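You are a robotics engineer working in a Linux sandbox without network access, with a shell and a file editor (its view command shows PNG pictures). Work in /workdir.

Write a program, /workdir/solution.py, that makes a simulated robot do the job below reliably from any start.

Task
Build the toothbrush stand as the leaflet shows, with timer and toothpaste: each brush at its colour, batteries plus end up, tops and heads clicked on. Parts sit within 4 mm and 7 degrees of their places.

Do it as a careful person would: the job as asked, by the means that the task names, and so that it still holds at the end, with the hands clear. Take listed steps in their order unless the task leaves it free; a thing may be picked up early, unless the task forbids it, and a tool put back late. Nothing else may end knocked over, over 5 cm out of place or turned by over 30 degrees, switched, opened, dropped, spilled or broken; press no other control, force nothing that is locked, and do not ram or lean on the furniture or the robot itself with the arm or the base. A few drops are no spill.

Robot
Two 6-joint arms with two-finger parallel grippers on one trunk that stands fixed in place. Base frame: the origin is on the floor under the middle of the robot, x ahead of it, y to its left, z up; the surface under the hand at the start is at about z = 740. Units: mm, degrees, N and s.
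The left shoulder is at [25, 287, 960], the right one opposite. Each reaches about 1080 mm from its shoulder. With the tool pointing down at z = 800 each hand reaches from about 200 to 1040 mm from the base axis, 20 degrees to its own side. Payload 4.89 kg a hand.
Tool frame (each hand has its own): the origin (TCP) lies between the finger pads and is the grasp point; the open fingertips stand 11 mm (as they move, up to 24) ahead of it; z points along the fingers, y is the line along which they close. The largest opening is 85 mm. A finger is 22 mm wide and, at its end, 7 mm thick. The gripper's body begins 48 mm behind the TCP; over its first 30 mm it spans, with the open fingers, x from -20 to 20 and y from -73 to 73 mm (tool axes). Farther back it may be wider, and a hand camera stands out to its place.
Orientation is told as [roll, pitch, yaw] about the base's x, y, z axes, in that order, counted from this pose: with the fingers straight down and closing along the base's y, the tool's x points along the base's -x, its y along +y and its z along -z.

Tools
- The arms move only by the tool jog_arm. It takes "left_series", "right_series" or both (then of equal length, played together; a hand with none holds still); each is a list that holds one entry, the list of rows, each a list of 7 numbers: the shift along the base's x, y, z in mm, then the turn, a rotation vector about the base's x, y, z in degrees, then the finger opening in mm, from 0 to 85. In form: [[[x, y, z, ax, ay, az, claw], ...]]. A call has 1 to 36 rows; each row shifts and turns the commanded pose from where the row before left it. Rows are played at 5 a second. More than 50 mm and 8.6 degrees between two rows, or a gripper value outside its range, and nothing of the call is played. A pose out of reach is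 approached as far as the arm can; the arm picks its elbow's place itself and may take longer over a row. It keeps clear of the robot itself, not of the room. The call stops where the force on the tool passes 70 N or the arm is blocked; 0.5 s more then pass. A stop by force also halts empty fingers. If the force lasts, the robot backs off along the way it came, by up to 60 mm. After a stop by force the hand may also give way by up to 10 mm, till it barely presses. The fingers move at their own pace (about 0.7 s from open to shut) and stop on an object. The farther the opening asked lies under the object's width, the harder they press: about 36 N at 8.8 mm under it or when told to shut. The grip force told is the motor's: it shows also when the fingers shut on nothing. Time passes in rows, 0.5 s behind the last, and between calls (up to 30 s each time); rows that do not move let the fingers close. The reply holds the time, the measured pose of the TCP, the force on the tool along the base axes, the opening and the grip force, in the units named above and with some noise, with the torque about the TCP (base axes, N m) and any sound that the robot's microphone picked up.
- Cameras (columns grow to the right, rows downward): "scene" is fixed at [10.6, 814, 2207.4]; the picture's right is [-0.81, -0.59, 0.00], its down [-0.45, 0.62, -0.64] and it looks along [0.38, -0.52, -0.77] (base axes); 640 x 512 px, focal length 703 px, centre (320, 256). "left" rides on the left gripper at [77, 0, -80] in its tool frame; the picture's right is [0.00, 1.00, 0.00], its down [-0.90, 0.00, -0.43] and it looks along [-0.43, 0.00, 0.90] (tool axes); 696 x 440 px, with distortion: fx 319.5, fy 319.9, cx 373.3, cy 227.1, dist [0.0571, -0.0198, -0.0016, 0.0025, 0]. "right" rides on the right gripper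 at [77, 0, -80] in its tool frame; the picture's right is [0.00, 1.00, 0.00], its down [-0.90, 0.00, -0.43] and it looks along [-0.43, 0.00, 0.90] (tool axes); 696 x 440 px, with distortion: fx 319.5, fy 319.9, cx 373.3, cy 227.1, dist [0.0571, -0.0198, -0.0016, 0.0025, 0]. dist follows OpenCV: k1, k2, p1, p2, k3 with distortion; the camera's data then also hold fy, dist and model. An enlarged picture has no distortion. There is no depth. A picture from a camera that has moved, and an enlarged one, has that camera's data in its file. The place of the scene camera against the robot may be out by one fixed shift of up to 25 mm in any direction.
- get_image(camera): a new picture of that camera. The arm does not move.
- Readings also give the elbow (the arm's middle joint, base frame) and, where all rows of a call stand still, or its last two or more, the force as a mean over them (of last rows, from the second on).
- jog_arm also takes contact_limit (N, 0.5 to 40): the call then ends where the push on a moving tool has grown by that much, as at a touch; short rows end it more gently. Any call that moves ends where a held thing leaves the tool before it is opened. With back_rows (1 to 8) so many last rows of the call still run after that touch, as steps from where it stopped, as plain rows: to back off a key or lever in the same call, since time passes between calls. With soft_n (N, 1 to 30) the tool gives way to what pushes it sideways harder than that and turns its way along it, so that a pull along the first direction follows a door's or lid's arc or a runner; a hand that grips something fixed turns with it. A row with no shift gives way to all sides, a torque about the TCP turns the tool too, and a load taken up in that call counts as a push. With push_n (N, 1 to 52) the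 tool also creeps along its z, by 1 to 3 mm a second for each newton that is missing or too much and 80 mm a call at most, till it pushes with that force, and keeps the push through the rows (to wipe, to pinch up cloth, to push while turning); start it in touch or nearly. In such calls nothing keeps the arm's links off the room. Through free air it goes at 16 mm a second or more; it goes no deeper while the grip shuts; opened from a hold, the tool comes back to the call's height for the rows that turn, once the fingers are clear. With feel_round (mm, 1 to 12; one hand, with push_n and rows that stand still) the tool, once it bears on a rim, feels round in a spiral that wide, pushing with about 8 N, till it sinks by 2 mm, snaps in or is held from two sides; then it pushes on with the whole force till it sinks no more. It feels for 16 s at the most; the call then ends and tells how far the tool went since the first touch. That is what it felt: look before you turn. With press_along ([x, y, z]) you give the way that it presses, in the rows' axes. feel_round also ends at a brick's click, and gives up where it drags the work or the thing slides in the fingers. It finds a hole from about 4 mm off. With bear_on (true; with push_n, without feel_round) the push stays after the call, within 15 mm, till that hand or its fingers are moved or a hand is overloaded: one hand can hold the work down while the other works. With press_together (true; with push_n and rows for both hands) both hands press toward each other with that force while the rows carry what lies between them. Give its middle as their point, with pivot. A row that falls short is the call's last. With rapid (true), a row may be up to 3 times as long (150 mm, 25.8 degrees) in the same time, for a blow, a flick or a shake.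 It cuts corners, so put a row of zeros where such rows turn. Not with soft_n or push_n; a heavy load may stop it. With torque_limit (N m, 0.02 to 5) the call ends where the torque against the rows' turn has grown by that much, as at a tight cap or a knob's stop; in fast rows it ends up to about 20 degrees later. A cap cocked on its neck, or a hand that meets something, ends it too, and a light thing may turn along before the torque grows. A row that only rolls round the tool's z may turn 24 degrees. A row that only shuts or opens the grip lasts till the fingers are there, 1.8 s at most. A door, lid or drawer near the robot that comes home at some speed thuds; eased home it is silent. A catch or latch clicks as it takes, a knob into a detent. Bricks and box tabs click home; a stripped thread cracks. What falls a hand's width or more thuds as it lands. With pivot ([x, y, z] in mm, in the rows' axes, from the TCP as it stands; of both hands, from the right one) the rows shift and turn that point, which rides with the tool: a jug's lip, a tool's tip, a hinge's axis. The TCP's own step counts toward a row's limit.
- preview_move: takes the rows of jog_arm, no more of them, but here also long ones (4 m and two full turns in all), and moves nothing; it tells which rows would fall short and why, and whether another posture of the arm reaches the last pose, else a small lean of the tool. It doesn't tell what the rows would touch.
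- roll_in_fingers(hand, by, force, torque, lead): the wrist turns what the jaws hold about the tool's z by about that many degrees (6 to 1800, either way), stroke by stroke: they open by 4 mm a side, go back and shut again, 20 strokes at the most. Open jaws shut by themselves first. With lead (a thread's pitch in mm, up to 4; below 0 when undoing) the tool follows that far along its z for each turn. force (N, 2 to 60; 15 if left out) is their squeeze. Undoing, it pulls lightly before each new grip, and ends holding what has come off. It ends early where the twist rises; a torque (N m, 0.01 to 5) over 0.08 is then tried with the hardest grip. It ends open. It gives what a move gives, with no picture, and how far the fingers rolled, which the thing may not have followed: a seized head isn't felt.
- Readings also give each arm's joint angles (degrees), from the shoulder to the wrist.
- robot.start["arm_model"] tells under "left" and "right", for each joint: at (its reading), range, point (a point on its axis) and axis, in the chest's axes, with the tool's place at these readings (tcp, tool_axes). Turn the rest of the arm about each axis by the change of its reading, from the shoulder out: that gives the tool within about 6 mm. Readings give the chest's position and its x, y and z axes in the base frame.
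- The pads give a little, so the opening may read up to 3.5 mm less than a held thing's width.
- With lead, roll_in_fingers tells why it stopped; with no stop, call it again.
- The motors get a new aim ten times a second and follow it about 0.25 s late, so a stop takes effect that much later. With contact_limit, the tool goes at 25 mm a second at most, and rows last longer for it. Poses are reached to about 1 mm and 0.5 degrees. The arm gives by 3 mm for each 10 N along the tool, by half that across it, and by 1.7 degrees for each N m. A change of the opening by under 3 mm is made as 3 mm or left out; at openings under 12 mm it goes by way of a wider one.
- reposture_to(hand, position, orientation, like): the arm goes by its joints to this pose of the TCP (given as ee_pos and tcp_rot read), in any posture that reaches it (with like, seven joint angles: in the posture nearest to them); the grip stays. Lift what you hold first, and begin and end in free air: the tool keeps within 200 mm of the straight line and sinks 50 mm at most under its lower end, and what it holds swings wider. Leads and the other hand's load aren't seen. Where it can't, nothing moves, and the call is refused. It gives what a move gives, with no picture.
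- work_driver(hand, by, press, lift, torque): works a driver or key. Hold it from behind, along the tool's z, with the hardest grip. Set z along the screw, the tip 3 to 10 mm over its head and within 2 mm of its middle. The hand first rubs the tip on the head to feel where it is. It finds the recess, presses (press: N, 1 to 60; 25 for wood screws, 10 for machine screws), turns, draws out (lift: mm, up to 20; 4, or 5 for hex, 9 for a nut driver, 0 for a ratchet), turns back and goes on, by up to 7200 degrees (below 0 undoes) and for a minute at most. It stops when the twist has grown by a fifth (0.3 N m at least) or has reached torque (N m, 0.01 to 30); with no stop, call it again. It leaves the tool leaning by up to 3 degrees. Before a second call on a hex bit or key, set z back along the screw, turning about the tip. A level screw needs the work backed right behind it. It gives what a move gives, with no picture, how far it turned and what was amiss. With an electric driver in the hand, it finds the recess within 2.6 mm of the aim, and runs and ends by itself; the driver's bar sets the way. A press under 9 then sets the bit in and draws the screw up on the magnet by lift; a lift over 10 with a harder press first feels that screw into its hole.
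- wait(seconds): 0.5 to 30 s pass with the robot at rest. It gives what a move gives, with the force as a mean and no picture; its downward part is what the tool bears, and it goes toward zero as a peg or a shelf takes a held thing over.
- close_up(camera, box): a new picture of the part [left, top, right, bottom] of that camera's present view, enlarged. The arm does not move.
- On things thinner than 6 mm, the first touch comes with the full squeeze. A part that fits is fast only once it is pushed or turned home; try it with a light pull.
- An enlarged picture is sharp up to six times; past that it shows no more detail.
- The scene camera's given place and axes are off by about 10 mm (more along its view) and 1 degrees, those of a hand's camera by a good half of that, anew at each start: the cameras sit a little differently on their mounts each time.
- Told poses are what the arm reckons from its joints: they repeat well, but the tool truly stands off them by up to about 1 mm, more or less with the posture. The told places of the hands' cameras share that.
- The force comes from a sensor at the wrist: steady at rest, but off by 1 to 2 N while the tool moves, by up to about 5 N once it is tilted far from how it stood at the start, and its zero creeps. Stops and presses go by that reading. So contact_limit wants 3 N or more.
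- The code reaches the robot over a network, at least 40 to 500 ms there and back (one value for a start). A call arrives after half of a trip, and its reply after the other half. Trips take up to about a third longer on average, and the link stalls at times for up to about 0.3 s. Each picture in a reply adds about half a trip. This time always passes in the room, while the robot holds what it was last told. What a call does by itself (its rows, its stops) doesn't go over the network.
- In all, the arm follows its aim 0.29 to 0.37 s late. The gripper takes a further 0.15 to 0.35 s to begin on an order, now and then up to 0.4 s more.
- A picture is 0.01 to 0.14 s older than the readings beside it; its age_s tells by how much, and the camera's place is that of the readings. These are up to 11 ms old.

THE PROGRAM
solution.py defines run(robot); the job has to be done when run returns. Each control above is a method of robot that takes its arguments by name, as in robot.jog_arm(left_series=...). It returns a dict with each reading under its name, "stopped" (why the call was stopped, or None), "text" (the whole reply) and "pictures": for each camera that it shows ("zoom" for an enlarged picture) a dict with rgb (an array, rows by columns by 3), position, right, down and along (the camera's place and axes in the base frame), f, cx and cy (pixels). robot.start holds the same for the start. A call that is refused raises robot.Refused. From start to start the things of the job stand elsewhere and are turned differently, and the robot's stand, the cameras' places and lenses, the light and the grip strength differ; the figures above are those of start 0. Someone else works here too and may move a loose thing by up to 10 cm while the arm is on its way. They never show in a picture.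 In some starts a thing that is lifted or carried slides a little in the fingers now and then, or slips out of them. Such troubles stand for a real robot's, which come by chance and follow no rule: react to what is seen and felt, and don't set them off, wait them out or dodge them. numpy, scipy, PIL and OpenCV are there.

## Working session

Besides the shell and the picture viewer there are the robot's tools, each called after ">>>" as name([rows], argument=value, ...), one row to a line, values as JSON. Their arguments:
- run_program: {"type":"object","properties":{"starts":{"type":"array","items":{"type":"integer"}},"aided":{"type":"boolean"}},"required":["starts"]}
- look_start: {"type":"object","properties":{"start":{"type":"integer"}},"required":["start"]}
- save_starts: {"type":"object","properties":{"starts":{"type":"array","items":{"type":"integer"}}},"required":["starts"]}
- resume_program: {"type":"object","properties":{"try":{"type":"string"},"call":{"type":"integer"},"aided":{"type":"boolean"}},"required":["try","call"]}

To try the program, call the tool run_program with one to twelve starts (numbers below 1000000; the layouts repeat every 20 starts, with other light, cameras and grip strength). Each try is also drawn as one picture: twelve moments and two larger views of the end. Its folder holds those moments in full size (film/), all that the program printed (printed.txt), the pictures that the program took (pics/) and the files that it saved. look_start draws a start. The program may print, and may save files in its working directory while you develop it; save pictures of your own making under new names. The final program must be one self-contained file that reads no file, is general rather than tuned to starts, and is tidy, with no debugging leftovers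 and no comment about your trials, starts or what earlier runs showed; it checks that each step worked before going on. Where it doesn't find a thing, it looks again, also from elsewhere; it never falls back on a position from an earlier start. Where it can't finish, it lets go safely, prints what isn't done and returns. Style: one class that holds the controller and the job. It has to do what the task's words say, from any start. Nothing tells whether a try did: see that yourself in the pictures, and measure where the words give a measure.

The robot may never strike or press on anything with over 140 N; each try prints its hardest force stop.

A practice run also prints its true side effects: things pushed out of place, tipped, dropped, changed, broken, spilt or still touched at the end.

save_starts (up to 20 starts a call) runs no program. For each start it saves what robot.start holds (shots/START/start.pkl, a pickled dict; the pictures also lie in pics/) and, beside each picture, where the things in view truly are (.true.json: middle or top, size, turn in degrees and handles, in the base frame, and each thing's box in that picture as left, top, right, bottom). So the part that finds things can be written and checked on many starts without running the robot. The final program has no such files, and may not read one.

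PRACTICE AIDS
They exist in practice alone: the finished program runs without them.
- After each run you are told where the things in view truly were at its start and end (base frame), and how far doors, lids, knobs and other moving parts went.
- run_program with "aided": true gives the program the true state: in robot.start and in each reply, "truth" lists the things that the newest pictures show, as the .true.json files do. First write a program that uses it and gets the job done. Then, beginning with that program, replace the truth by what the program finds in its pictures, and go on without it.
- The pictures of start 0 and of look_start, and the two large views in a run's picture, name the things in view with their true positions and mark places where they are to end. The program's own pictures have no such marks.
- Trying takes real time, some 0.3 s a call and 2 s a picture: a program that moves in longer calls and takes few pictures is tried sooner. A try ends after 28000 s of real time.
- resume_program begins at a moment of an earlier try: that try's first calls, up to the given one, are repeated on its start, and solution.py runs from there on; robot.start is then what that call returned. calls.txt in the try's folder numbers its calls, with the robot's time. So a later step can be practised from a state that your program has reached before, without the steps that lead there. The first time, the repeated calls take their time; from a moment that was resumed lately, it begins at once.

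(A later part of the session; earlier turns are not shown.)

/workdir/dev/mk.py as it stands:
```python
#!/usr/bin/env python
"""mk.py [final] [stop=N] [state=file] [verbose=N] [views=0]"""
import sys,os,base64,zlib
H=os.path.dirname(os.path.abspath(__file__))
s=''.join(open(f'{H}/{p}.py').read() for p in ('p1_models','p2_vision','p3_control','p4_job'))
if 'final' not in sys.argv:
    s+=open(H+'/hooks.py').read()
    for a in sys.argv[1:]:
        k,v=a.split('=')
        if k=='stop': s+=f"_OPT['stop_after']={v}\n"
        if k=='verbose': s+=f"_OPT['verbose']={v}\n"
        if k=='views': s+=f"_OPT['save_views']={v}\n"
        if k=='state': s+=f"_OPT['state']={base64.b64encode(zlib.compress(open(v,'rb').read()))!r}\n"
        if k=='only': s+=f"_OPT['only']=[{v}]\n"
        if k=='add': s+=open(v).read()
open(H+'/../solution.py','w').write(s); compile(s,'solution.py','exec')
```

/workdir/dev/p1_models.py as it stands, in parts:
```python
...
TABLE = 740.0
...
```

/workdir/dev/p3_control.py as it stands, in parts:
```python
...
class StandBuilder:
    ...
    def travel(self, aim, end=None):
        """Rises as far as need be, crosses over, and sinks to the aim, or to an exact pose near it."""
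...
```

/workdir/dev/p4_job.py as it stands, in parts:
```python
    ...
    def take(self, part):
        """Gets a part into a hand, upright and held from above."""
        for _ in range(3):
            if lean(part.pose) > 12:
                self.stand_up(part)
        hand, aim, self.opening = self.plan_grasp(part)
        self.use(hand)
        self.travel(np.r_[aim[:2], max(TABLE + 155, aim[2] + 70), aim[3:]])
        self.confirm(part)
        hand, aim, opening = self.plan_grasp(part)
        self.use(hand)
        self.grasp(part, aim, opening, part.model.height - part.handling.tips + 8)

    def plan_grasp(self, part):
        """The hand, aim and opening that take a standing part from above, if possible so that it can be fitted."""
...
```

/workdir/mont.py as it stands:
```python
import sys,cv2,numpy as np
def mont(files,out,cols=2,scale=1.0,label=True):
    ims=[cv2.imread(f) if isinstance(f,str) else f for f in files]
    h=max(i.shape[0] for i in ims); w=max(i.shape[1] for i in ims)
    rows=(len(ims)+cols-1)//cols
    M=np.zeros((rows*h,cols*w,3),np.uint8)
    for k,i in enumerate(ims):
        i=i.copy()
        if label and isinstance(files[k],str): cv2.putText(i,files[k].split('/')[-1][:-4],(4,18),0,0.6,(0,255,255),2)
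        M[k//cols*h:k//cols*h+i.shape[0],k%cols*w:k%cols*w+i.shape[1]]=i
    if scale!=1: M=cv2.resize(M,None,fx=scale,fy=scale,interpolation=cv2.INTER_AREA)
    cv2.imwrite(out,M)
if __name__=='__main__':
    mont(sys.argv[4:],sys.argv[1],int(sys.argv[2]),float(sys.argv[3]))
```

```bash
cd /workdir; cat dev/p2_vision.py
```

```text
# ---------------------------------------------------------------- pictures

def make_view(picture, tool, opening, camera):
    """An undistorted picture with its tool pose; camera holds the hand's mount and table grey."""
    return SimpleNamespace(rgb=picture["rgb"], focal=picture["f"], tool=tool, opening=opening, camera=camera,
                           centre=np.array([picture["cx"], picture["cy"]]) - 0.5, maps={},
                           smooth=cv2.GaussianBlur(picture["rgb"].astype(np.float32), (0, 0), 0.9))


def table_grey(views):
    """The table's colour in these pictures: that of most of their colourless pixels."""
    pixels = np.vstack([view.rgb[60:280:4, 100:600:4].reshape(-1, 3) for view in views]).astype(float)
    return np.median(pixels[(pixels.min(1) > 0.72 * pixels.max(1)) & (pixels.max(1) > 40)], axis=0)


def mount_pose(error):
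    """The camera's pose in the tool frame, given the six errors of its mount."""
    nominal = shift(*CAMERA_PLACE)
    nominal[:3, :3] = CAMERA_AXES
    return nominal @ twist(error)


def eye(view):
    return apply(view.tool, view.camera.mount[:3, 3])


def project(view, points):
    local = apply(inverse(view.tool @ view.camera.mount), points)
    return local[..., :2] / np.maximum(local[..., 2:], 1.0) * view.focal + view.centre


def rays(view, pixels):
    flat = (np.asarray(pixels, float) - view.centre) / view.focal
    return unit(np.concatenate([flat, np.ones_like(flat[..., :1])], -1) @ (view.tool @ view.camera.mount)[:3, :3].T)


def at_height(view, pixels, z):
    """Where the rays through these pixels cross the level z."""
    way, start = rays(view, pixels), eye(view)
    return start + way * (z - start[2]) / np.minimum(way[..., 2:], -0.05)


def sample(image, pixels, mode=cv2.INTER_LINEAR):
    pixels = pixels.astype(np.float32)
    return cv2.remap(image, pixels[..., 0], pixels[..., 1], mode)


def behind_fingers(view, points, margin):
    boxes = hand_boxes(view.opening)[:7] + np.array([-margin, margin])[:, None]
    start = apply(inverse(view.tool), points)
    way = view.camera.mount[:3, 3] - start + 1e-9
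    low, high = (boxes[:, :1] - start) / way, (boxes[:, 1:] - start) / way
    enter, leave = np.minimum(low, high).max(-1), np.maximum(low, high).min(-1)
    return ((enter < leave) & (leave > 0)).any(0)


def hidden(view, points, things, steps=RAY_STEPS):
    """Which points the things hide from the camera."""
    path = points[:, None] + unit(eye(view) - points)[:, None] * steps[:, None]
    result = np.zeros(len(points), bool)
    for thing in things:
        if len(points) and np.linalg.norm(path[::4, ::4] - middle(thing), axis=-1).min() < \
                thing.model.height / 2 + thing.model.rows[:, 1].max() + 15:
            result |= inside(thing, path).any(1)
    return result


def colour_maps(view):
    """How surely (0 to 255) each pixel shows each colour, or "white", or is "clear" of the fingers."""
    if not view.maps:
        height, width = view.rgb.shape[:2]
        pixels = grid(np.linspace(0, height, 56), np.linspace(0, width, 88))[:, ::-1]
        free = ~behind_fingers(view, eye(view) + 300 * rays(view, pixels), 3.0)
        maps = {"clear": cv2.resize(free.reshape(56, 88).astype(np.float32), (width, height)) * view.rgb.any(-1)}
        balanced = view.smooth * (0.47 / view.camera.grey).astype(np.float32)
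        hue, saturation, value = cv2.split(cv2.cvtColor(balanced, cv2.COLOR_RGB2HSV))
        maps["white"] = ramp(saturation, 0.3, 0.2) * (0.3 * ramp(value, 0.22, 0.32) + 0.7 * ramp(value, 0.5, 0.62))
        for colour, (centre, spread) in HUES.items():
            faintest = 0.33 if centre < 60 else 0.2
            maps[colour] = (ramp(np.abs(wrap(hue - centre)), 1.3 * spread, 0.8 * spread) * ramp(value, 0.03, 0.08)
                            * ramp(saturation, faintest - 0.08, faintest + 0.08))
        view.maps = {colour: (255 * values).astype(np.uint8) for colour, values in maps.items()}
    return view.maps


def shade(view, colour, pixels):
    return sample(colour_maps(view)[colour], pixels) / np.float32(255)


def blobs(view, colour):
    """The middles of a colour's patches, in pixels."""
    mask = (np.minimum(colour_maps(view)[colour], colour_maps(view)["clear"]) > 127).astype(np.uint8)
    _, _, stats, centres = cv2.connectedComponentsWithStats(mask)
    side = np.sqrt(stats[1:, cv2.CC_STAT_AREA]) / view.focal
    return centres[1:][(side > 0.008) & (side < 0.45)]


# ---------------------------------------------------------------- finding things by their colours

def magnification(view, point):
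    """Pixels to the mm at a point; 0 if it lies outside the picture."""
    size = np.array(view.rgb.shape[1::-1])
    in_picture = np.all(np.abs(project(view, point) - size / 2) < size / 2 + 30)
    return in_picture * view.focal / np.linalg.norm(point - eye(view))


def likeness(views, thing, moves, others=()):
    """How well the pictures show a part's colours (0 to 1) after each of these shifts."""
    model, pick = thing.model, (slice(None, None, 2), slice(None, None, 4))
    points = apply(thing.pose, model.points[pick].reshape(-1, 3))
    faces, paints = model.faces[pick].reshape(-1, 3) @ thing.pose[:3, :3].T, model.paints[pick].ravel()
    light = 0.3 + 0.7 * ramp(unit(faces)[:, 2], 0.2, 0.8)
    centre = apply(thing.pose, model.marks[0])
    halo = centre + circle(0, model.rows[0, 1] + 12, count=12)[:, :3]
    shown = {paint: np.zeros(len(moves)) for paint in ("own", "white", "halo") if paint in paints or paint == "halo"}
    seen = {paint: np.zeros(len(moves)) for paint in shown}
    for view in views:
        detail = magnification(view, centre) ** 2
        if not detail:
            continue
        area = (faces * unit(eye(view) - points)).sum(1)
        area[area > 0] *= ~hidden(view, points[area > 0], [thing, *others], RAY_STEPS[::2])
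        for paint in shown:
            chosen = (area > 0) & (paints == paint)
            spots, weights = (halo, np.ones(len(halo))) if paint == "halo" else (points[chosen], area[chosen])
            if len(spots):
                pixels = project(view, spots + moves[:, None])
                weights = shade(view, "clear", pixels) * weights * detail
                values = shade(view, "white" if paint == "white" else thing.colour, pixels)
                if paint == "white":
                    values = np.minimum(values / light[chosen], 1.0)
                shown[paint] += (weights * values).sum(1)
                seen[paint] += weights.sum(1)
    share = {paint: shown[paint] / (seen[paint] + 1.5) for paint in shown}
    return share["own"] * share.get("white", 1.0) * (1 - share["halo"] ** 2)


def tint(views, colour, points):
    """The share of the pictures that show a colour at any of the points, among those that see them."""
    shown = seen = 0.0
    for view in views:
        pixels = project(view, points[None])
        clear = shade(view, "clear", pixels) * magnification(view, points.mean(0)) ** 2
        shown += (clear * shade(view, colour, pixels)).max()
        seen += clear.mean()
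    return shown / (seen + 0.05)


def erase(views, colours, points):
    """Takes colours out of the pictures within the outline of the points, as a known thing explains them."""
    for view, colour in itertools.product(views, colours):
        hull = cv2.convexHull(np.clip(project(view, points), -5000, 5000).astype(np.int32))
        cv2.fillConvexPoly(colour_maps(view)[colour], hull, 0)
        cv2.polylines(colour_maps(view)[colour], [hull], True, 0, 5)


def explain(views, thing):
    """Takes a known thing's colour out of the pictures; green has a yellow fringe against wood."""
    if thing.colour:
        erase(views, [thing.colour] + ["yellow"] * (thing.colour == "green"), cloud(thing))


def rest_poses(kind, tumbled):
    """How a part rests at the start, or, if it may have tumbled, also lying and on top of other things."""
    model, poses = MODELS[kind], []
    yaws = [0] if model.is_round else range(0, 360 if kind == "head" else 180, 30)
    rolls = {"paste": [90], "head": [0, 90, 180, 270]}.get(kind, [0])
    for floor in (0, 14, 32) if tumbled else [RACK_HEIGHT * (kind == "head")]:
        poses += [shift(z=TABLE + floor) @ turn(z=yaw) for yaw in yaws]
        if tumbled or kind == "top":
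            poses += [shift(z=TABLE + floor + model.rows[0, 1]) @ turn(z=heading) @ turn(y=90 + DROOPS.get(kind, 0))
                      @ turn(z=roll) for heading in range(0, 360, 20) for roll in rolls]
    return poses


def climb(views, thing, others, free=False):
    """Shifts and turns a part to where its colours fit best; if free, it may also rise and tip. Gives that fit."""
    score, upright = 0.0, lean(thing.pose) < 10
    for step, swing in [(3.0, 15.0)] * 2 * free + [(2.5, 10.0), (1.5, 5.0), (0.7, 2.5)]:
        moves = grid(*[np.arange(-2, 3) * step] * 2, np.arange(-free, free + 1) * step)
        axes = [] if thing.model.is_round and upright else [np.array([0, 0, 1.0])]
        axes += [unit(np.cross(thing.pose[:3, 2], [0, 0, 1]))] if free and not upright else []
        pivot, trials = shift(*apply(thing.pose, thing.model.marks[0])), []
        for angles in [np.zeros(3)] + [side * swing * axis for axis in axes for side in (-1, 1)]:
            trial = moved(thing, pivot @ turn(*angles) @ inverse(pivot) @ thing.pose)
            scores = likeness(views, trial, moves, others)
            trials.append((scores.max(), shift(*moves[scores.argmax()]) @ trial.pose))
        score, thing.pose = max(trials, key=lambda trial: trial[0])
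    return score


def judge(views, thing, others, free=False):
    """Refines a guess at a part's pose by colours and then by edges; gives how well both bear it out."""
    colours = climb(views, thing, others, free)
    nearest = sorted(views, key=lambda view: -magnification(view, middle(thing)))[:4]
    spread = np.array([1.5, 1.5, 1.5, 4, 4, 4]) * [1, 1, free, *[free and lean(thing.pose) > 10] * 2, 1] + 0.01
    return colours ** 0.5 * fit_edges(nearest, thing, spread, others=others) if colours > 0.1 else 0.0


def search_part(views, part, others, rests, area, scenery, free):
    """The best match, as (score, pose), for a part in any of these rest poses at any patch of its colour.

    Patches outside the area are passed over, and so are those that the scenery, older pictures, also shows.
    """
    if not views:
        return 0.0, None
    trials, moves = [], grid(*[np.arange(-8, 9, 4.0)] * 2, [0])
    patches = [(view, blobs(view, part.colour)) for view in views]
    for mark in part.model.marks:
        for height, poses in itertools.groupby(rests, lambda pose: round(apply(pose, [0, 0, mark[2]])[2])):
            poses = list(poses)
            seeds = np.vstack([at_height(view, pixels, height) for view, pixels in patches])
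            while len(seeds):
                near = np.linalg.norm(seeds - seeds[0], axis=1) < 10
                seed, seeds = seeds[near].mean(0), seeds[~near]
                if (not within(area, seed) or tint(views, part.colour, seed + moves) < 0.3
                        or tint(scenery, part.colour, seed + moves) > 0.5 or any(inside(other, seed) for other in others)):
                    continue
                guesses = [moved(part, shift(*(seed - apply(pose, mark))[:2]) @ pose) for pose in poses]
                scores = np.array([likeness(views, guess, moves) for guess in guesses])
                order = np.argsort(-scores.max(1))
                reversed_ones = [k for k in order if np.sum(poses[k][:3, :3] * poses[order[0]][:3, :3]) < 0]
                for k in [order[0], *reversed_ones[:1]]:
                    trials.append((scores[k].max(), moved(part, shift(*moves[scores[k].argmax()]) @ guesses[k].pose)))
    trials = sorted(trials, key=lambda trial: -trial[0])[:5]
    results = [(judge(views, trial, others, free), trial.pose) for score, trial in trials if score > 0.4 * trials[0][0]]
    return max(results, key=lambda result: result[0], default=(0.0, None))


def overhead(views, colour, z, area=None):
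    """A plan of the workplace at the level z (rows along x, 2 mm each): where the pictures show a colour."""
    xs, ys = np.meshgrid(np.arange(150.0, 1150.0, 2), np.arange(-900.0, 900.0, 2), indexing="ij")
    points, shown, seen = np.stack([xs, ys, np.full_like(xs, z)], -1), 0.0, 0.0
    for view in views:
        pixels = project(view, points)
        weight = shade(view, "clear", pixels) * (400 / np.linalg.norm(points - eye(view), axis=-1)) ** 2
        shown, seen = shown + weight * shade(view, colour, pixels), seen + weight
    plan = (shown / (seen + 0.02)).astype(np.float32)
    if area is not None:
        plan *= cv2.fillConvexPoly(np.zeros_like(plan), ((area - points[0, 0, :2]) / 2)[..., ::-1].astype(np.int32), 1.0)
    return plan, points


def match_plan(plan, points, pattern, half, yaws):
    """The score and level pose at which a pattern, a function of local x and y, fits a plan best."""
    xs, ys = np.meshgrid(*[np.arange(-half, half + 1, 2.0)] * 2, indexing="ij")
    results = []
    for yaw in yaws:
        cos, sin = np.cos(np.radians(yaw)), np.sin(np.radians(yaw))
        kernel = pattern(cos * xs + sin * ys, cos * ys - sin * xs).astype(np.float32)
        kernel = np.where(kernel > 0, kernel / kernel[kernel > 0].sum(), kernel / -kernel[kernel < 0].sum())
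        fit = cv2.filter2D(plan, -1, kernel, borderType=cv2.BORDER_REPLICATE)
        place = points[np.unravel_index(fit.argmax(), fit.shape)]
        results.append((float(fit.max()), shift(*place) @ turn(z=yaw)))
    return max(results, key=lambda result: result[0])


def search_liner(views):
    """The liner: a white bar with darker holes and a darker surround."""
    def pattern(x, y):
        hole = np.min([np.hypot(x - slot, y) for slot in SLOTS.values()], 0)
        outside = np.maximum(abs(x) - 110, abs(y) - 20)
        return 1.0 * ((outside < -2) & (hole > 14)) - 3.0 * (hole < 12) - 1.0 * ((outside > 3) & (outside < 12))
    plan, points = overhead(views, "white", TABLE + 32)
    score, pose = match_plan(plan, points, pattern, 126, range(0, 180, 3))
    return score, shift(z=-32) @ pose


def search_leaflet(views, others):
    """The foot of the leaflet: a long white edge that faces the robot."""
    def pattern(x, y):
        return 1.0 * ((abs(y) < 205) & (x > 2) & (x < 60)) - 1.0 * (
            ((abs(y) < 205) & (x < -2) & (x > -24)) | ((abs(abs(y) - 245) < 15) & (abs(x - 15) < 15)))
    plan, points = overhead(views, "white", TABLE + 3)
    for other in others:
        plan[inside(other, points + [0, 0, 10], -25.0)] = 0.3
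    return match_plan(np.maximum(plan, 0.3), points, pattern, 266, range(-60, 61, 3))


def search_table(views):
    """The outline of the table's top: the hull of the largest colourless patch."""
    plan, points = overhead(views, "white", TABLE)
    mask = cv2.morphologyEx((plan > 0.2).astype(np.uint8), cv2.MORPH_OPEN, np.ones((9, 9), np.uint8))
    _, labels, stats, _ = cv2.connectedComponentsWithStats(mask)
    patch = labels == 1 + stats[1:, cv2.CC_STAT_AREA].argmax()
    return cv2.convexHull(points[patch][:, :2].astype(np.float32))


def within(hull, point, margin=0.0):
    return cv2.pointPolygonTest(hull, (float(point[0]), float(point[1])), True) > margin


def search_rack(views, area):
    """The rack with the heads: of the two wooden bars, the one that has more white above it."""
    def pattern(x, y):
        outside = np.maximum(abs(x) - 90, abs(y) - 23)
        return 1.0 * (outside < -2) - 1.0 * ((outside > 5) & (outside < 14))
    plan, points = overhead(views, "wood", TABLE + RACK_HEIGHT, area)
    white, bars = overhead(views, "white", TABLE + RACK_HEIGHT + 66)[0], []
    for _ in range(2):
        pose = match_plan(plan, points, pattern, 110, range(0, 180, 4))[1]
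        local = np.abs(apply(inverse(pose), points))
        plan[(local[..., 0] < 100) & (local[..., 1] < 35)] = 0.0
        bars.append((np.percentile(white[(local[..., 0] < 75) & (local[..., 1] < 12)], 90), pose))
    return max(bars, key=lambda bar: bar[0])[1]


def search_stand(views):
    """The stand, from its row of dots: every two dots suggest a pose that the others must bear out."""
    dots = np.array([[x, DOT_Y, 26.0] for x in SLOTS.values()])
    between = np.array([[x, y, 26.0] for x in (-143, -110, -55, 0, 55, 110, 143) for y in (DOT_Y, -DOT_Y)])
    best = (0.0, None)
    for view in views:
        spots = [at_height(view, blobs(view, colour), TABLE + 26) for colour in COLOURS]
        for i, j in itertools.combinations(range(4), 2):
            for first, second in itertools.product(spots[i], spots[j]):
                if abs(np.linalg.norm(second - first) / (dots[j, 0] - dots[i, 0]) - 1) > 0.07:
                    continue
                pose = (shift(*(first + second) / 2) @ turn(z=bearing(second - first))
                        @ shift(*-(dots[i] + dots[j]) / 2))
                misses = [np.linalg.norm(seen - dot, axis=1).min(initial=99.0)
                          for seen, dot in zip(spots, apply(pose, dots))]
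                stone = shade(view, "white", project(view, apply(pose, between))[None]).mean()
                score = float(np.mean(ramp(np.array(misses), 7.0, 1.0)) * (0.5 + 0.5 * stone))
                best = max(best, (score, pose), key=lambda result: result[0])
    return best


def search_patches(views, colour, area):
    """Points on each flat thing of a colour that is wider than any part."""
    plan, points = overhead(views, colour, TABLE + 14, area)
    mask = cv2.morphologyEx((plan > 0.4).astype(np.uint8), cv2.MORPH_CLOSE, np.ones((7, 7), np.uint8))
    mask = cv2.morphologyEx(mask, cv2.MORPH_OPEN, cv2.getStructuringElement(cv2.MORPH_ELLIPSE, (17, 17)))
    count, labels = cv2.connectedComponents(mask)
    return [points[::3, ::3][labels[::3, ::3] == label] + [0, 0, 4] for label in range(1, count)]


# ---------------------------------------------------------------- measuring things by their edges

def outline(view, thing, others):
    """The visible points of a thing's edges and silhouette, and their tangents."""
    model, edges = thing.model, thing.model.edges
    if model.points is not None:
        facing = (model.faces * (apply(inverse(thing.pose), eye(view)) - model.points)).sum(-1)
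        after = np.roll(facing, -1, 1)
        level, k = np.nonzero((facing * after < 0) & (np.abs(model.rises[..., 2]) > 0.5))
        share = (facing[level, k] / (facing[level, k] - after[level, k]))[:, None]
        points = (1 - share) * model.points[level, k] + share * np.roll(model.points, -1, 1)[level, k]
        edges = np.vstack([edges, np.c_[points, model.rises[level, k]]])
    points, tangents = apply(thing.pose, edges[:, :3]), edges[:, 3:] @ thing.pose[:3, :3].T
    pixels, size = project(view, points), np.array(view.rgb.shape[1::-1])
    keep = np.all((pixels > 5) & (pixels < size - 6), axis=1) & ~behind_fingers(view, points, 0.7)
    keep[keep] = ~hidden(view, points[keep], [thing, *others])
    return points[keep], tangents[keep]


def edge_profiles(view, points, tangents, reach):
    """How sharply the picture changes across each outline point, up to reach mm to either side."""
    pixels = project(view, points)
    along = unit(project(view, points + 0.05 * tangents) - pixels)
    normals = along[:, ::-1] * [-1, 1]
    scale = view.focal / apply(inverse(view.tool @ view.camera.mount), points.mean(0))[2]
    half = int(max(2.5, reach * scale) * 2) + 2
    steps = np.arange(-half, half + 1) * 0.5
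    across = pixels[:, None] + steps[:, None] * normals[:, None]
    colours = sum(sample(view.smooth, across + side * along[:, None], cv2.INTER_CUBIC) for side in (-1.5, 0, 1.5))
    sharpness = np.linalg.norm(colours[:, 2:] - colours[:, :-2], axis=-1) * 40 / view.camera.grey.mean()
    return SimpleNamespace(points=points, pixels=pixels, normals=normals, scale=scale,
                           steps=steps[1:-1], sharpness=sharpness)


def nearest_edges(profiles, expected, width):
    """For each profile, the place in pixels of the likeliest edge near the expected one, or NaN."""
    left, centre, right = (profiles.sharpness[:, k:k + len(profiles.steps) - 2] for k in range(3))
    places = profiles.steps[1:-1] + 0.25 * (left - right) / np.minimum(left - 2 * centre + right, -1e-6)
    merit = np.sqrt(np.minimum(centre, 25)) * np.exp(-((places - expected[:, None]) / width) ** 2)
    merit = np.where((centre > left) & (centre >= right) & (centre > 2.5), merit, 0.0)
    return np.where(merit.max(1) > 0.1, places[np.arange(len(places)), merit.argmax(1)], np.nan)


def fit_edges(views, thing, spread, pivot=None, others=(), reach=3.0):
    """Moves a thing so that its outline lies on the pictures' edges; gives the share that does.

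    spread holds the expected error of its pose, as three shifts and three turns of the pivot pose.
    """
    pivot = shift(*middle(thing)) if pivot is None else pivot
    start, spread, error, share = thing.pose, np.array(spread, float), np.zeros(6), 0.0
    for stage, span in enumerate((reach, reach / 2, 1.0, 0.7)):
        found = []
        for view in views:
            points, tangents = outline(view, thing, others)
            if len(points) > 8:
                profiles = edge_profiles(view, points, tangents, span)
                nudged = [apply(pivot @ twist(0.01 * axis) @ inverse(pivot), points) for axis in np.eye(6)]
                profiles.slopes = ((project(view, np.array(nudged)) - profiles.pixels) * profiles.normals).sum(-1).T * 100
                found.append(profiles)
        if not found:
            return 0.0
        step = best_guess(found, spread, reach) if stage == 0 else np.zeros(6)
        slopes = np.vstack([profiles.slopes / profiles.scale for profiles in found])
        for width in (1.0, 0.7, 0.5, 0.5):
            gaps = np.concatenate([nearest_edges(p, p.slopes @ step, max(1.5, width * p.scale)) / p.scale for p in found])
            weights = np.nan_to_num(1 / (1 + ((gaps - slopes @ step) / (0.4 * width)) ** 2)) / 0.5 ** 2
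            step = np.linalg.solve((slopes.T * weights) @ slopes + np.diag(spread ** -2),
                                   (slopes.T * weights) @ np.nan_to_num(gaps) - error / spread ** 2)
        error += step
        thing.pose = pivot @ twist(error) @ inverse(pivot) @ start
        limit = np.concatenate([np.full(len(p.points), max(0.35, 0.7 / p.scale)) for p in found])
        share = float(np.mean(np.abs(gaps - slopes @ step) < limit))
    return share


def best_guess(found, spread, reach):
    """Of many random small moves, the one that lays the most outline points on edges."""
    guesses = np.random.default_rng(0).normal(size=(3000, 6)) * np.minimum(spread, [reach / 2] * 3 + [2 * reach] * 3)
    guesses[:1000] *= 0.4
    merit = 0.0
    for profiles in found:
        edges = np.sqrt(np.minimum(profiles.sharpness, 16))
        edges[:, [0, -1]] = edges.mean()
        index = np.clip(np.rint((guesses @ profiles.slopes.T - profiles.steps[0]) * 2), 0, edges.shape[1] - 1)
        merit = merit + edges[np.arange(len(edges)), index.astype(int)].sum(1)
    return guesses[np.argmax(merit)]


def calibrate(views, stand):
    """Finds a hand camera's mount and the stand's pose from pictures of the stand.

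    Gives the share of the stand's edges that the worst picture bears out; 0 if too few show it.
    """
    camera, start, solution = views[0].camera, stand.pose, np.zeros(10)
    spread = np.array([6, 6, 6, 0.7, 0.7, 0.7, 50, 50, 0.6, 50])

    def set_up(values):
        camera.mount = mount_pose(values[:6])
        stand.pose = shift(*values[6:9]) @ shift(z=TABLE - start[2, 3]) @ start @ turn(z=values[9])

    def misses(values):
        set_up(values)
        return [((project(view, apply(stand.pose, local)) - seen) * normals).sum(-1) / scale
                for view, local, seen, normals, scale in matches]

    matches = []
    for view in views:
        alone = moved(stand, search_stand([view])[1])
        if alone.pose is None or np.abs(difference(alone.pose, start)).max() > 30 or \
                fit_edges([view], alone, [3, 3, 10, 1.5, 1.5, 1.5], reach=4.0) < 0.5:
            continue
        profiles = edge_profiles(view, *outline(view, alone, ()), 1.0)
        gaps = nearest_edges(profiles, np.zeros(len(profiles.points)), 2.0)
        good = np.isfinite(gaps)
        seen = profiles.pixels[good] + gaps[good, None] * profiles.normals[good]
        matches.append((view, apply(inverse(alone.pose), profiles.points[good]), seen,
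                        profiles.normals[good], profiles.scale))
    if len(matches) < 4:
        return 0.0
    for loss in ("linear", "cauchy"):
        solution = least_squares(lambda values: np.concatenate([*misses(values), values / spread]),
                                 solution, loss=loss, f_scale=0.4).x
    return float(np.median([np.mean(np.abs(gaps) < 0.6) for gaps in misses(solution)]))
```

```bash
cd /workdir/dev; python - <<'E'
s=open('p4_job.py').read()
s=s.replace("""        hand, aim, self.opening = self.plan_grasp(part)
        self.use(hand)
        self.travel(np.r_[aim[:2], max(TABLE + 155""","""        hand, aim, opening = self.plan_grasp(part)
        self.use(hand)
        self.opening = opening
        self.travel(np.r_[aim[:2], max(TABLE + 155""")
open('p4_job.py','w').write(s)
E
python mk.py; cat ../last.sh; df -h /workdir | tail -1; du -sh ../runs
```

```text
#!/bin/bash
d=${1:-$(ls -d /workdir/runs/* | tail -1)}; echo $d
grep -v '^ *$' $d/printed.txt | sed -e 's/stopped in row \([0-9]*\) ([a-z]* hand): the force on the tool changed by as much.*/TOUCH row \1/' -e "s/{'contact_limit': \([0-9.]*\)}/cl\1/" -e 's/  */ /g' | cut -c1-${W:-200}
/dev/vda        252G  2.8G   79G   4% /
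1.3G	../runs
```

>>> run_program(starts=[2,5], aided=true)

```text
start 2: the program ran to its end; ended at 2479 s after 1168 calls; force stops 0; side effects: none; picture: runs/021_start2/film.png
truly, at the start (base frame, mm): stone stand middle [525.0, -99.0, 753.0], turned -91.0 degrees; white liner middle [425.0, -180.0, 756.0], turned 86.0 degrees; red brush barrel middle [654.0, 100.0, 769.0], turned 166.0 degrees; brush battery middle [601.0, 312.0, 765.0], turned 17.0 degrees; yellow brush barrel middle [659.0, 34.0, 769.0], turned 154.0 degrees; brush battery middle [603.0, -38.0, 765.0], turned 60.0 degrees; green brush barrel middle [494.0, 161.0, 769.0], turned -135.0 degrees; brush battery middle [838.0, 135.0, 765.0], turned 51.0 degrees; blue brush barrel middle [736.0, 55.0, 769.0], turned -165.0 degrees; brush battery middle [614.0, 273.0, 765.0], turned 110.0 degrees; sand timer middle [435.0, -30.0, 782.0], turned 161.0 degrees; mint toothpaste middle [498.0, -332.0, 800.0], turned 2.0 degrees; red motor top middle [600.0, -316.0, 781.0], turned -91.0 degrees; red brush head middle [727.0, -531.0, 789.0], turned -82.0 degrees; yellow motor top middle [590.0, -622.0, 751.0], turned -122.0 degrees; yellow brush head middle [721.0, -488.0, 789.0], turned -82.0 degrees
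truly, at the end (base frame, mm): stone stand middle [525.0, -99.0, 753.0], turned -91.0 degrees; white liner middle [524.0, -100.0, 762.0], turned 89.0 degrees; red brush barrel middle [526.0, -17.0, 779.0], turned -169.0 degrees; brush battery middle [525.0, -127.0, 795.0], turned 66.0 degrees; yellow brush barrel middle [525.0, -73.0, 779.0], turned -161.0 degrees; brush battery middle [525.0, -72.0, 795.0], turned 54.0 degrees; green brush barrel middle [525.0, -127.0, 779.0], turned -90.0 degrees; brush battery middle [526.0, -17.0, 795.0], turned 38.0 degrees; blue brush barrel middle [524.0, -182.0, 779.0], turned -124.0 degrees; brush battery middle [525.0, -182.0, 795.0], turned 106.0 degrees; sand timer middle [1188.0, 178.0, 748.0], turned 0.0 degrees; mint toothpaste middle [498.0, -332.0, 800.0], turned 2.0 degrees; red motor top middle [526.0, -17.0, 842.0], turned -51.0 degrees; red brush head middle [523.0, -17.0, 902.0], turned -91.0 degrees; yellow motor top middle [525.0, -73.0, 842.0], turned -105.0 degrees; yellow brush head middle [523.0, -73.0, 902.0], turned -91.0 degrees

start 5: the program ran to its end; ended at 2016 s after 1100 calls; force stops 0; side effects: ws blue top on the floor; picture: runs/021_start5/film.png
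truly, at the start (base frame, mm): stone stand middle [633.0, -86.0, 753.0], turned 91.0 degrees; white liner middle [518.0, -219.0, 756.0], turned -96.0 degrees; red brush barrel middle [789.0, 18.0, 769.0], turned -46.0 degrees; brush battery middle [785.0, 108.0, 765.0], turned 152.0 degrees; yellow brush barrel middle [848.0, 20.0, 769.0], turned -143.0 degrees; brush battery middle [771.0, 58.0, 765.0], turned 94.0 degrees; green brush barrel middle [515.0, 144.0, 769.0], turned 173.0 degrees; brush battery middle [613.0, 211.0, 765.0], turned 160.0 degrees; blue brush barrel middle [673.0, 229.0, 769.0], turned -136.0 degrees; brush battery middle [488.0, -64.0, 765.0], turned 61.0 degrees; sand timer middle [559.0, 149.0, 782.0], turned -172.0 degrees; mint toothpaste middle [508.0, -390.0, 800.0], turned 97.0 degrees; red motor top middle [641.0, -481.0, 751.0], turned -62.0 degrees; red brush head middle [718.0, -483.0, 789.0], turned -121.0 degrees; yellow motor top middle [587.0, -582.0, 751.0], turned -101.0 degrees; yellow brush head middle [741.0, -445.0, 789.0], turned -121.0 degrees
truly, at the end (base frame, mm): stone stand middle [633.0, -86.0, 753.0], turned 91.0 degrees; white liner middle [633.0, -86.0, 762.0], turned -89.0 degrees; red brush barrel middle [633.0, -169.0, 779.0], turned -177.0 degrees; brush battery middle [633.0, -169.0, 795.0], turned 159.0 degrees; yellow brush barrel middle [632.0, -114.0, 779.0], turned -96.0 degrees; brush battery middle [632.0, -58.0, 795.0], turned 100.0 degrees; green brush barrel middle [632.0, -58.0, 779.0], turned 128.0 degrees; brush battery middle [632.0, -114.0, 795.0], turned 172.0 degrees; blue brush barrel middle [632.0, -4.0, 779.0], turned 178.0 degrees; brush battery middle [632.0, -3.0,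 795.0], turned 57.0 degrees; sand timer middle [559.0, 149.0, 782.0], turned -172.0 degrees; mint toothpaste middle [508.0, -390.0, 800.0], turned 97.0 degrees; red motor top middle [633.0, -169.0, 842.0], turned -170.0 degrees; red brush head middle [718.0, -483.0, 789.0], turned -121.0 degrees; yellow motor top middle [632.0, -114.0, 842.0], turned 136.0 degrees; yellow brush head middle [741.0, -445.0, 789.0], turned -121.0 degrees
```

```bash
cd /workdir; ./last.sh runs/021_start2 | grep -v '^ #' | grep -v '^ grip' | grep -v '^ f[0-9]' | cut -c1-220; echo; ./last.sh runs/021_start5 | grep -v '^ #' | grep -v '^ grip' | grep -v '^ f[0-9]' | cut -c1-220
```

```text
runs/021_start2
 calibrate 10 q 0.92 mount [-2.18 -3.22 -0.78 0.45 0.03 0.12] stand [525.12 -99.04 739.76] -90.70
 calibrate 9 q 0.91 mount [-2.31 2.48 9.78 -0.13 -0.06 0.27] stand [525.46 -98.57 741.48] -90.64
 found line 426,-180; barr red 655,101; barr yel 660,34; barr gre 494,161; barr blu 737,56; batt pur 840,136; batt pur 603,-38; batt pur 601,313; batt pur 614,273; top red 600,-316; top yel 590,-622L;
== take liner None call 66 t 136.4 wall 107
 INSERT liner None left -1.0 False
== take barrel red call 82 t 188.1 wall 147
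 INSERT barrel red left -0.0 False
== take barrel yellow call 98 t 226.2 wall 180
 INSERT barrel yellow left -0.8 False
== take barrel green call 114 t 259.3 wall 210
 INSERT barrel green left -0.7 False
== take barrel blue call 133 t 299.5 wall 250
 INSERT barrel blue left -1.3 False
== take battery purple call 148 t 331.5 wall 280
 INSERT battery purple left -0.3 False
== take battery purple call 166 t 372.6 wall 317
 INSERT battery purple left -0.5 False
== take battery purple call 184 t 409.1 wall 353
 INSERT battery purple left -0.2 False
== take battery purple call 206 t 457.9 wall 395
 INSERT battery purple left -0.6 False
== take top red call 225 t 501.5 wall 441
 INSERT top red left -7.2 True
== take top yellow call 245 t 553.6 wall 505
 INSERT top yellow left -7.3 True
== take top green call 280 t 647.7 wall 606
 INSERT top green left -7.0 True
== take top blue call 315 t 734.4 wall 701
 INSERT top blue left -7.5 True
== take head red call 351 t 821.4 wall 796
 INSERT head red left -1.1 True
== take head yellow call 370 t 866.3 wall 858
 INSERT head yellow left -0.8 True
== take head green call 386 t 906.0 wall 909
 INSERT head green left -1.5 True
== take head blue call 403 t 946.2 wall 966
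 INSERT head blue left -1.6 True
== take timer orange call 421 t 986.5 wall 1025
 INSERT timer orange left 2.0 False
the timer: it is not seen in its place
 found time ora NONE
 found time ora NONE
 found time ora NONE
 found time ora NONE
the timer: it was not found
 found time ora NONE
 found time ora NONE
 found time ora NONE
the timer: it was not found
 found time ora NONE
 found time ora NONE
 found time ora NONE
the timer: it was not found
 found time ora NONE
 found time ora NONE
 found time ora NONE
the timer: it was not found
 found time ora NONE
 found time ora NONE
 found time ora NONE
the timer: it was not found
 found time ora NONE
 found time ora NONE
 found time ora NONE
the timer: it was not found
 found time ora NONE
 found time ora NONE
 found time ora NONE
the timer: it was not found
 found time ora NONE
 found time ora NONE
 found time ora NONE
the timer: it was not found
 found time ora NONE
 found time ora NONE
 found time ora NONE
the timer: it was not found
Stopped: the timer could not be fitted
Not done: the timer, the paste
wall 2102 

runs/021_start5
 calibrate 10 q 0.84 mount [ 3.47 2.85 -7.71 -0.32 0.17 0.1 ] stand [632.63 -86.34 740.09] 90.78
 calibrate 8 q 0.89 mount [-1.53 0.88 -3.94 0.66 0.02 -0.15] stand [633.01 -86.39 739.36] 90.79
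 found line 518,-218; barr red 789,18; barr yel 849,19; barr gre 516,144; barr blu 674,229; batt pur 785,108; batt pur 614,211; batt pur 771,58; batt pur 488,-64; top red 640,-481L; top yel 587,-582L;
== take liner None call 63 t 113.4 wall 94
 INSERT liner None left 0.5 False
== take barrel red call 82 t 166.3 wall 134
 INSERT barrel red left -1.6 False
== take barrel yellow call 98 t 205.9 wall 172
 INSERT barrel yellow left 0.7 False
== take barrel green call 113 t 233.7 wall 199
 INSERT barrel green left 0.7 False
== take barrel blue call 128 t 262.2 wall 227
 INSERT barrel blue left 0.7 False
== take battery purple call 143 t 290.3 wall 254
 INSERT battery purple left -0.6 False
== take battery purple call 163 t 328.6 wall 289
 INSERT battery purple left 0.2 False
== take battery purple call 183 t 367.1 wall 328
 INSERT battery purple left -0.1 False
== take battery purple call 201 t 400.3 wall 361
 INSERT battery purple left -0.3 False
== take top red call 221 t 435.7 wall 397
 INSERT top red left -5.0 True
== take top yellow call 273 t 555.5 wall 526
 INSERT top yellow left -1.9 True
== take top green call 310 t 639.5 wall 615
 INSERT top green left -5.5 True
== take top blue call 365 t 767.3 wall 742
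the blue top: the fingers closed to 0 mm
 found top blu NONE
 found top blu NONE
 found top blu NONE
 found top blu NONE
the blue top: it was not found
 found top blu NONE
 found top blu NONE
 found top blu NONE
the blue top: it was not found
 found top blu NONE
 found top blu NONE
 found top blu NONE
the blue top: it was not found
 found top blu NONE
 found top blu NONE
 found top blu NONE
the blue top: it was not found
 found top blu NONE
 found top blu NONE
 found top blu NONE
the blue top: it was not found
 found top blu NONE
 found top blu NONE
 found top blu NONE
the blue top: it was not found
 found top blu NONE
 found top blu NONE
 found top blu NONE
the blue top: it was not found
 found top blu NONE
 found top blu NONE
 found top blu NONE
the blue top: it was not found
 found top blu NONE
 found top blu NONE
 found top blu NONE
the blue top: it was not found
Stopped: the blue top could not be fitted
Not done: the blue top, the red head, the yellow head, the green head, the blue head, the timer, the paste
wall 1624 
```

```bash
cd /workdir; W=260 ./last.sh runs/021_start2 | awk '/== take timer/{f=1} f' | head -30; echo; W=260 ./last.sh runs/021_start5 | awk '/== take top blue/{f=1} f' | head -24; ls runs/021_start2 | grep -i timer; ls runs/021_start5 | grep top_blue; sed -n 420,445p runs/021_start2/calls.txt | cut -c1-250
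```

```text
== take timer orange call 421 t 986.5 wall 1025
 f074_confirm_timer_orange share 0.69 moved [-0.03 0. 0. 0. 0. -0. ] at [436. -29.32 740. ] vs truth [1. 0.68 0.5 ] yaw 0.0/161.0 tilt 0.0/0
 #427 t1003.9 l n7 d[ 0. 0. -32.94] cl8.0 -> [435.8, -29.0, 824.6] [0.0, 0.1, 0.2] F[-1.0, -0.7, 1.0] o41.2/0.1 
 #428 t1006.1 l n1 d[0. 0. 0.] -> [435.7, -29.0, 824.7] [0.1, 0.1, 0.2] F[-1.0, -0.5, 1.0] o24.8/27.8 
 f075_measure_grip_timer_orange share 0.64 moved [ 1.39 -1.37 -0.49 -0.57 -0.38 0. ] at [528.87 42.99 826.51] vs truth [ 0.78 -0.48 0.01] yaw -60.8/105.0 tilt 0.7/1
 grip True [-5.76 0.28 94.41] axis [ 3.87 0.02 -57.17] x [-57.17 -0.2 -3.87]
 f076_measure_both_stand_None share 0.91 moved [-0.33 0.23 0.27 -0. 0. 0.16] at [525.35 -98.69 741.07] vs truth [0.35 0.31 1.07] yaw -90.6/-91.0 tilt 0.0/0
 #433 t1020.6 l n17 d[ 0. 0. -27.92] cl8.0 -> [527.4, 43.5, 849.9] [0.1, 3.8, -60.6] F[-1.4, -0.1, 1.7] o24.8/27.1 TOUCH row 13
 #434 t1023.9 l n11 d[ 0. 0. -20.24] cl40.0 -> [529.3, 39.5, 843.7] [0.4, 2.7, -60.7] F[-0.5, -9.7, 29.0] o24.4/28.0 
 INSERT timer orange left 2.0 False
 #435 t1026.4 l n1 d[0. 0. 0.] -> [529.2, 39.5, 843.3] [0.5, 2.8, -60.7] F[-1.6, -0.9, 1.1] o34.4/0.1 
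 f077_is_in_place_timer_orange share 0.33 moved [ 0.53 0.59 0. -0. 0. -0. ] at [527.41 44.89 747.07] vs truth [-660.59 -133.11 41.57] yaw -90.6/0.0 tilt 0.0/90
the timer: it is not seen in its place
 f078_is_in_place_timer_orange share 0.24 moved [ 0.19 -0.48 -0. -0. -0. -0. ] at [527.07 43.82 747.07] vs truth [-660.93 -134.18 41.57] yaw -90.6/0.0 tilt 0.0/90
 found time ora NONE
 found time ora NONE
 found time ora NONE
 found time ora NONE
the timer: it was not found
 #535 t1220.9 r n1 d[0. 0. 0.] -> [529.8, -130.0, 1064.9] [-0.1, 9.9, 0.0] F[-0.3, 0.7, -0.3] o85.2/0.1 
 found time ora NONE
 found time ora NONE
 found time ora NONE
the timer: it was not found
 #614 t1376.6 r n1 d[0. 0. 0.] -> [530.0, -130.3, 1065.2] [0.1, 9.9, 0.0] F[-0.5, 1.2, 0.3] o85.2/0.0 
 found time ora NONE
 found time ora NONE
 found time ora NONE
the timer: it was not found
 #693 t1533.1 r n1 d[0. 0. 0.] -> [530.1, -129.9, 1065.2] [0.2, 9.9, 0.1] F[0.2, 0.6, -0.5] o85.2/0.0 

== take top blue call 365 t 767.3 wall 742
 f056_judge_top_blue share 0.90 moved [-0.43 0.13 0.65 -0.01 -0. 0.12] at [ 456.84 -533.44 751.35] 
 #376 t791.5 r n6 d[ 0. 0. -30.04] cl8.0 -> [487.8, -531.4, 766.8] [-0.1, 45.3, 3.2] F[0.7, -0.1, -0.3] o39.3/0.1 heard: thud, thud 
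 #377 t793.3 r n1 d[0. 0. 0.] -> [487.8, -531.4, 767.0] [-0.1, 45.2, 3.2] F[0.3, -0.3, -0.1] o0.0/35.1 
 #378 t795.1 r n1 d[0. 0. 0.] -> [487.8, -531.4, 767.0] [-0.1, 45.2, 3.2] F[0.1, -0.2, -0.4] o38.7/0.1 
the blue top: the fingers closed to 0 mm
 found top blu NONE
 found top blu NONE
 found top blu NONE
 found top blu NONE
the blue top: it was not found
 #467 t944.4 r n1 d[0. 0. 0.] -> [530.3, -130.2, 1064.5] [-0.1, 10.0, 0.1] F[0.3, -0.5, -1.4] o85.3/0.0 
 found top blu NONE
 found top blu NONE
 found top blu NONE
the blue top: it was not found
 #546 t1077.8 r n1 d[0. 0. 0.] -> [530.4, -129.8, 1064.7] [0.2, 10.2, -0.2] F[1.2, 0.5, -0.1] o85.3/0.1 
 found top blu NONE
 found top blu NONE
 found top blu NONE
the blue top: it was not found
 #625 t1211.2 r n1 d[0. 0. 0.] -> [530.0, -130.3, 1064.7] [-0.1, 10.0, 0.1] F[0.8, 0.0, -0.9] o85.3/0.2 
 found top blu NONE
 found top blu NONE
f074_confirm_timer_orange.jpg
f074_confirm_timer_orange.pkl
f075_measure_grip_timer_orange.jpg
f075_measure_grip_timer_orange.pkl
f077_is_in_place_timer_orange.jpg
f077_is_in_place_timer_orange.pkl
f078_is_in_place_timer_orange.jpg
f078_is_in_place_timer_orange.pkl
f056_judge_top_blue.jpg
f056_judge_top_blue.pkl
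420 986.5 s wait
421 986.9 s close_up
422 991.4 s jog_arm
423 996.9 s jog_arm
424 998.3 s wait
425 998.8 s close_up
426 1001.3 s jog_arm
427 1003.9 s jog_arm
428 1006.1 s jog_arm
429 1012.7 s jog_arm
430 1014.1 s wait
431 1014.6 s close_up
432 1016.9 s jog_arm
433 1020.6 s jog_arm
434 1023.9 s jog_arm
435 1026.4 s jog_arm
436 1028.0 s jog_arm
437 1029.5 s wait
438 1030.0 s close_up
439 1032.0 s jog_arm
440 1036.6 s jog_arm
441 1038.1 s wait
442 1038.5 s close_up
443 1042.2 s jog_arm
444 1043.7 s wait
445 1044.2 s close_up
```

```bash
cd /workdir; python mont.py /tmp/m.png 2 1 runs/021_start2/f075*.jpg runs/021_start2/f077*.jpg runs/021_start5/f056*.jpg runs/021_start2/f076*.jpg; ls runs/021_start5/pics | tail -5; ls runs/021_start5/pics | wc -l; sed -n 364,380p runs/021_start5/calls.txt;  W=260 ./last.sh runs/021_start5 | awk '/== take top green/{f=1} /== take top blue/{f=0} f'
```

```text
990_zoom.png
995_zoom.json
995_zoom.png
998_zoom.json
998_zoom.png
598
364 767.3 s wait
365 767.6 s close_up
366 772.9 s jog_arm
367 774.1 s wait
368 774.3 s close_up
369 777.7 s jog_arm
370 778.9 s wait
371 779.2 s close_up
372 783.8 s jog_arm
373 785.0 s wait
374 785.2 s close_up
375 789.5 s jog_arm
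376 791.5 s jog_arm
377 793.3 s jog_arm
378 795.1 s jog_arm
379 796.6 s jog_arm
380 799.2 s jog_arm
== take top green call 310 t 639.5 wall 615
 f049_judge_top_green share 0.88 moved [ 0.12 -0.18 0.42 0.1 -0.91 -0.24] at [ 717.93 -297.66 751.92] 
 #321 t661.4 r n6 d[ 0. 0. -30.18] cl8.0 -> [695.6, -300.4, 766.7] [-0.2, 0.1, 6.5] F[0.3, -0.6, -0.4] o39.3/0.1 
 #322 t663.3 r n1 d[0. 0. 0.] -> [695.7, -300.4, 766.9] [-0.2, 0.1, 6.0] F[-0.4, -0.6, 0.0] o22.9/46.2 
 #324 t672.4 r n28 d[ 0. 0. -40.2] cl4.0 -> [615.6, -396.7, 766.8] [0.0, 1.2, 59.5] F[0.1, 0.0, 0.0] o22.9/46.2 TOUCH row 21
 #325 t674.0 r n1 d[0. 0. 0.] -> [615.6, -396.7, 766.8] [0.0, 1.2, 59.5] F[0.1, -0.5, -0.7] o39.3/0.0 
 f050_judge_top_green share 0.81 moved [ 0.27 -0.21 -0.07 -1.52 0.92 -0.9 ] at [ 628.38 -378.97 751.98] 
 #340 t706.8 r n6 d[ 0. 0. -30.07] cl8.0 -> [612.2, -405.9, 767.2] [0.1, 45.0, -120.9] F[-2.2, 1.5, 1.4] o38.7/0.1 
 #341 t708.5 r n1 d[0. 0. 0.] -> [612.1, -405.9, 767.3] [0.1, 45.0, -121.4] F[-1.7, 1.7, 1.1] o22.9/47.5 
 f051_measure_grip_top_green share 0.88 moved [-0. -0.78 -0.46 0.18 -0. 0. ] at [ 606.72 -415.04 789.28] 
 grip True [12.29 -0.19 32.84] axis [-41.59 0.32 -39.42] x [-39.42 -0.29 41.59]
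 #347 t726.6 r n18 d[ 0. 0. -25.49] cl4.0 -> [606.3, -429.9, 771.5] [0.1, -46.5, 89.8] F[-1.0, 2.1, 0.8] o22.9/46.7 TOUCH row 10
 #348 t728.1 r n1 d[0. 0. 0.] -> [606.4, -429.9, 771.4] [0.6, -46.9, 89.4] F[-1.5, 2.0, 0.3] o38.5/0.1 
 f052_confirm_top_green share 0.75 moved [-0.01 -0. -0. 0. -0. 0. ] at [ 606.47 -413.71 740. ] 
 #354 t741.9 r n15 d[ 0. 0. -75.21] cl8.0 -> [606.1, -413.9, 780.7] [0.1, -0.1, 29.8] F[-0.5, -0.7, 0.3] o38.5/0.1 
 #355 t743.5 r n1 d[0. 0. 0.] -> [606.1, -413.9, 780.8] [0.0, -0.1, 29.8] F[-0.4, -0.5, 0.1] o22.9/46.6 
 f053_measure_grip_top_green share 0.97 moved [-0.44 0.1 0.11 0.49 0.51 0. ] at [631.29 -58.95 857.81] 
 grip True [ 0.04 -0.26 40.69] axis [ -0.1 0. -57.3] x [-28.84 49.51 0.05]
 f054_measure_both_barrel_green share 0.94 moved [-0.27 0.04 0. 0. 0. -0. ] at [631.36 -58.62 749.32] vs truth [-0.64 -0.62 -0.68] yaw 90.7/129.0 tilt 0.0/0
 #360 t758.6 r n22 d[ 0. 0. -28.06] cl8.0 -> [632.1, -58.4, 842.1] [0.2, -0.1, -44.0] F[-0.8, -0.3, 1.3] o22.9/46.8 TOUCH row 22
 #361 t762.6 r n14 d[ 0. 0. -27.09] cl40.0 -> [633.0, -58.0, 834.5] [0.3, -0.2, -44.0] F[0.4, 0.2, 3.6] o22.9/47.1 heard: snap TOUCH row 14
 INSERT top green left -5.5 True
 #362 t764.5 r n1 d[0. 0. 0.] -> [631.6, -58.5, 834.8] [0.3, -0.1, -44.0] F[-0.9, 0.3, 3.4] o32.5/0.0 
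 f055_is_in_place_top_green share 0.90 moved [ 0.13 0.3 0. 0. 0. -0. ] at [631.49 -58.32 799.32] 
```

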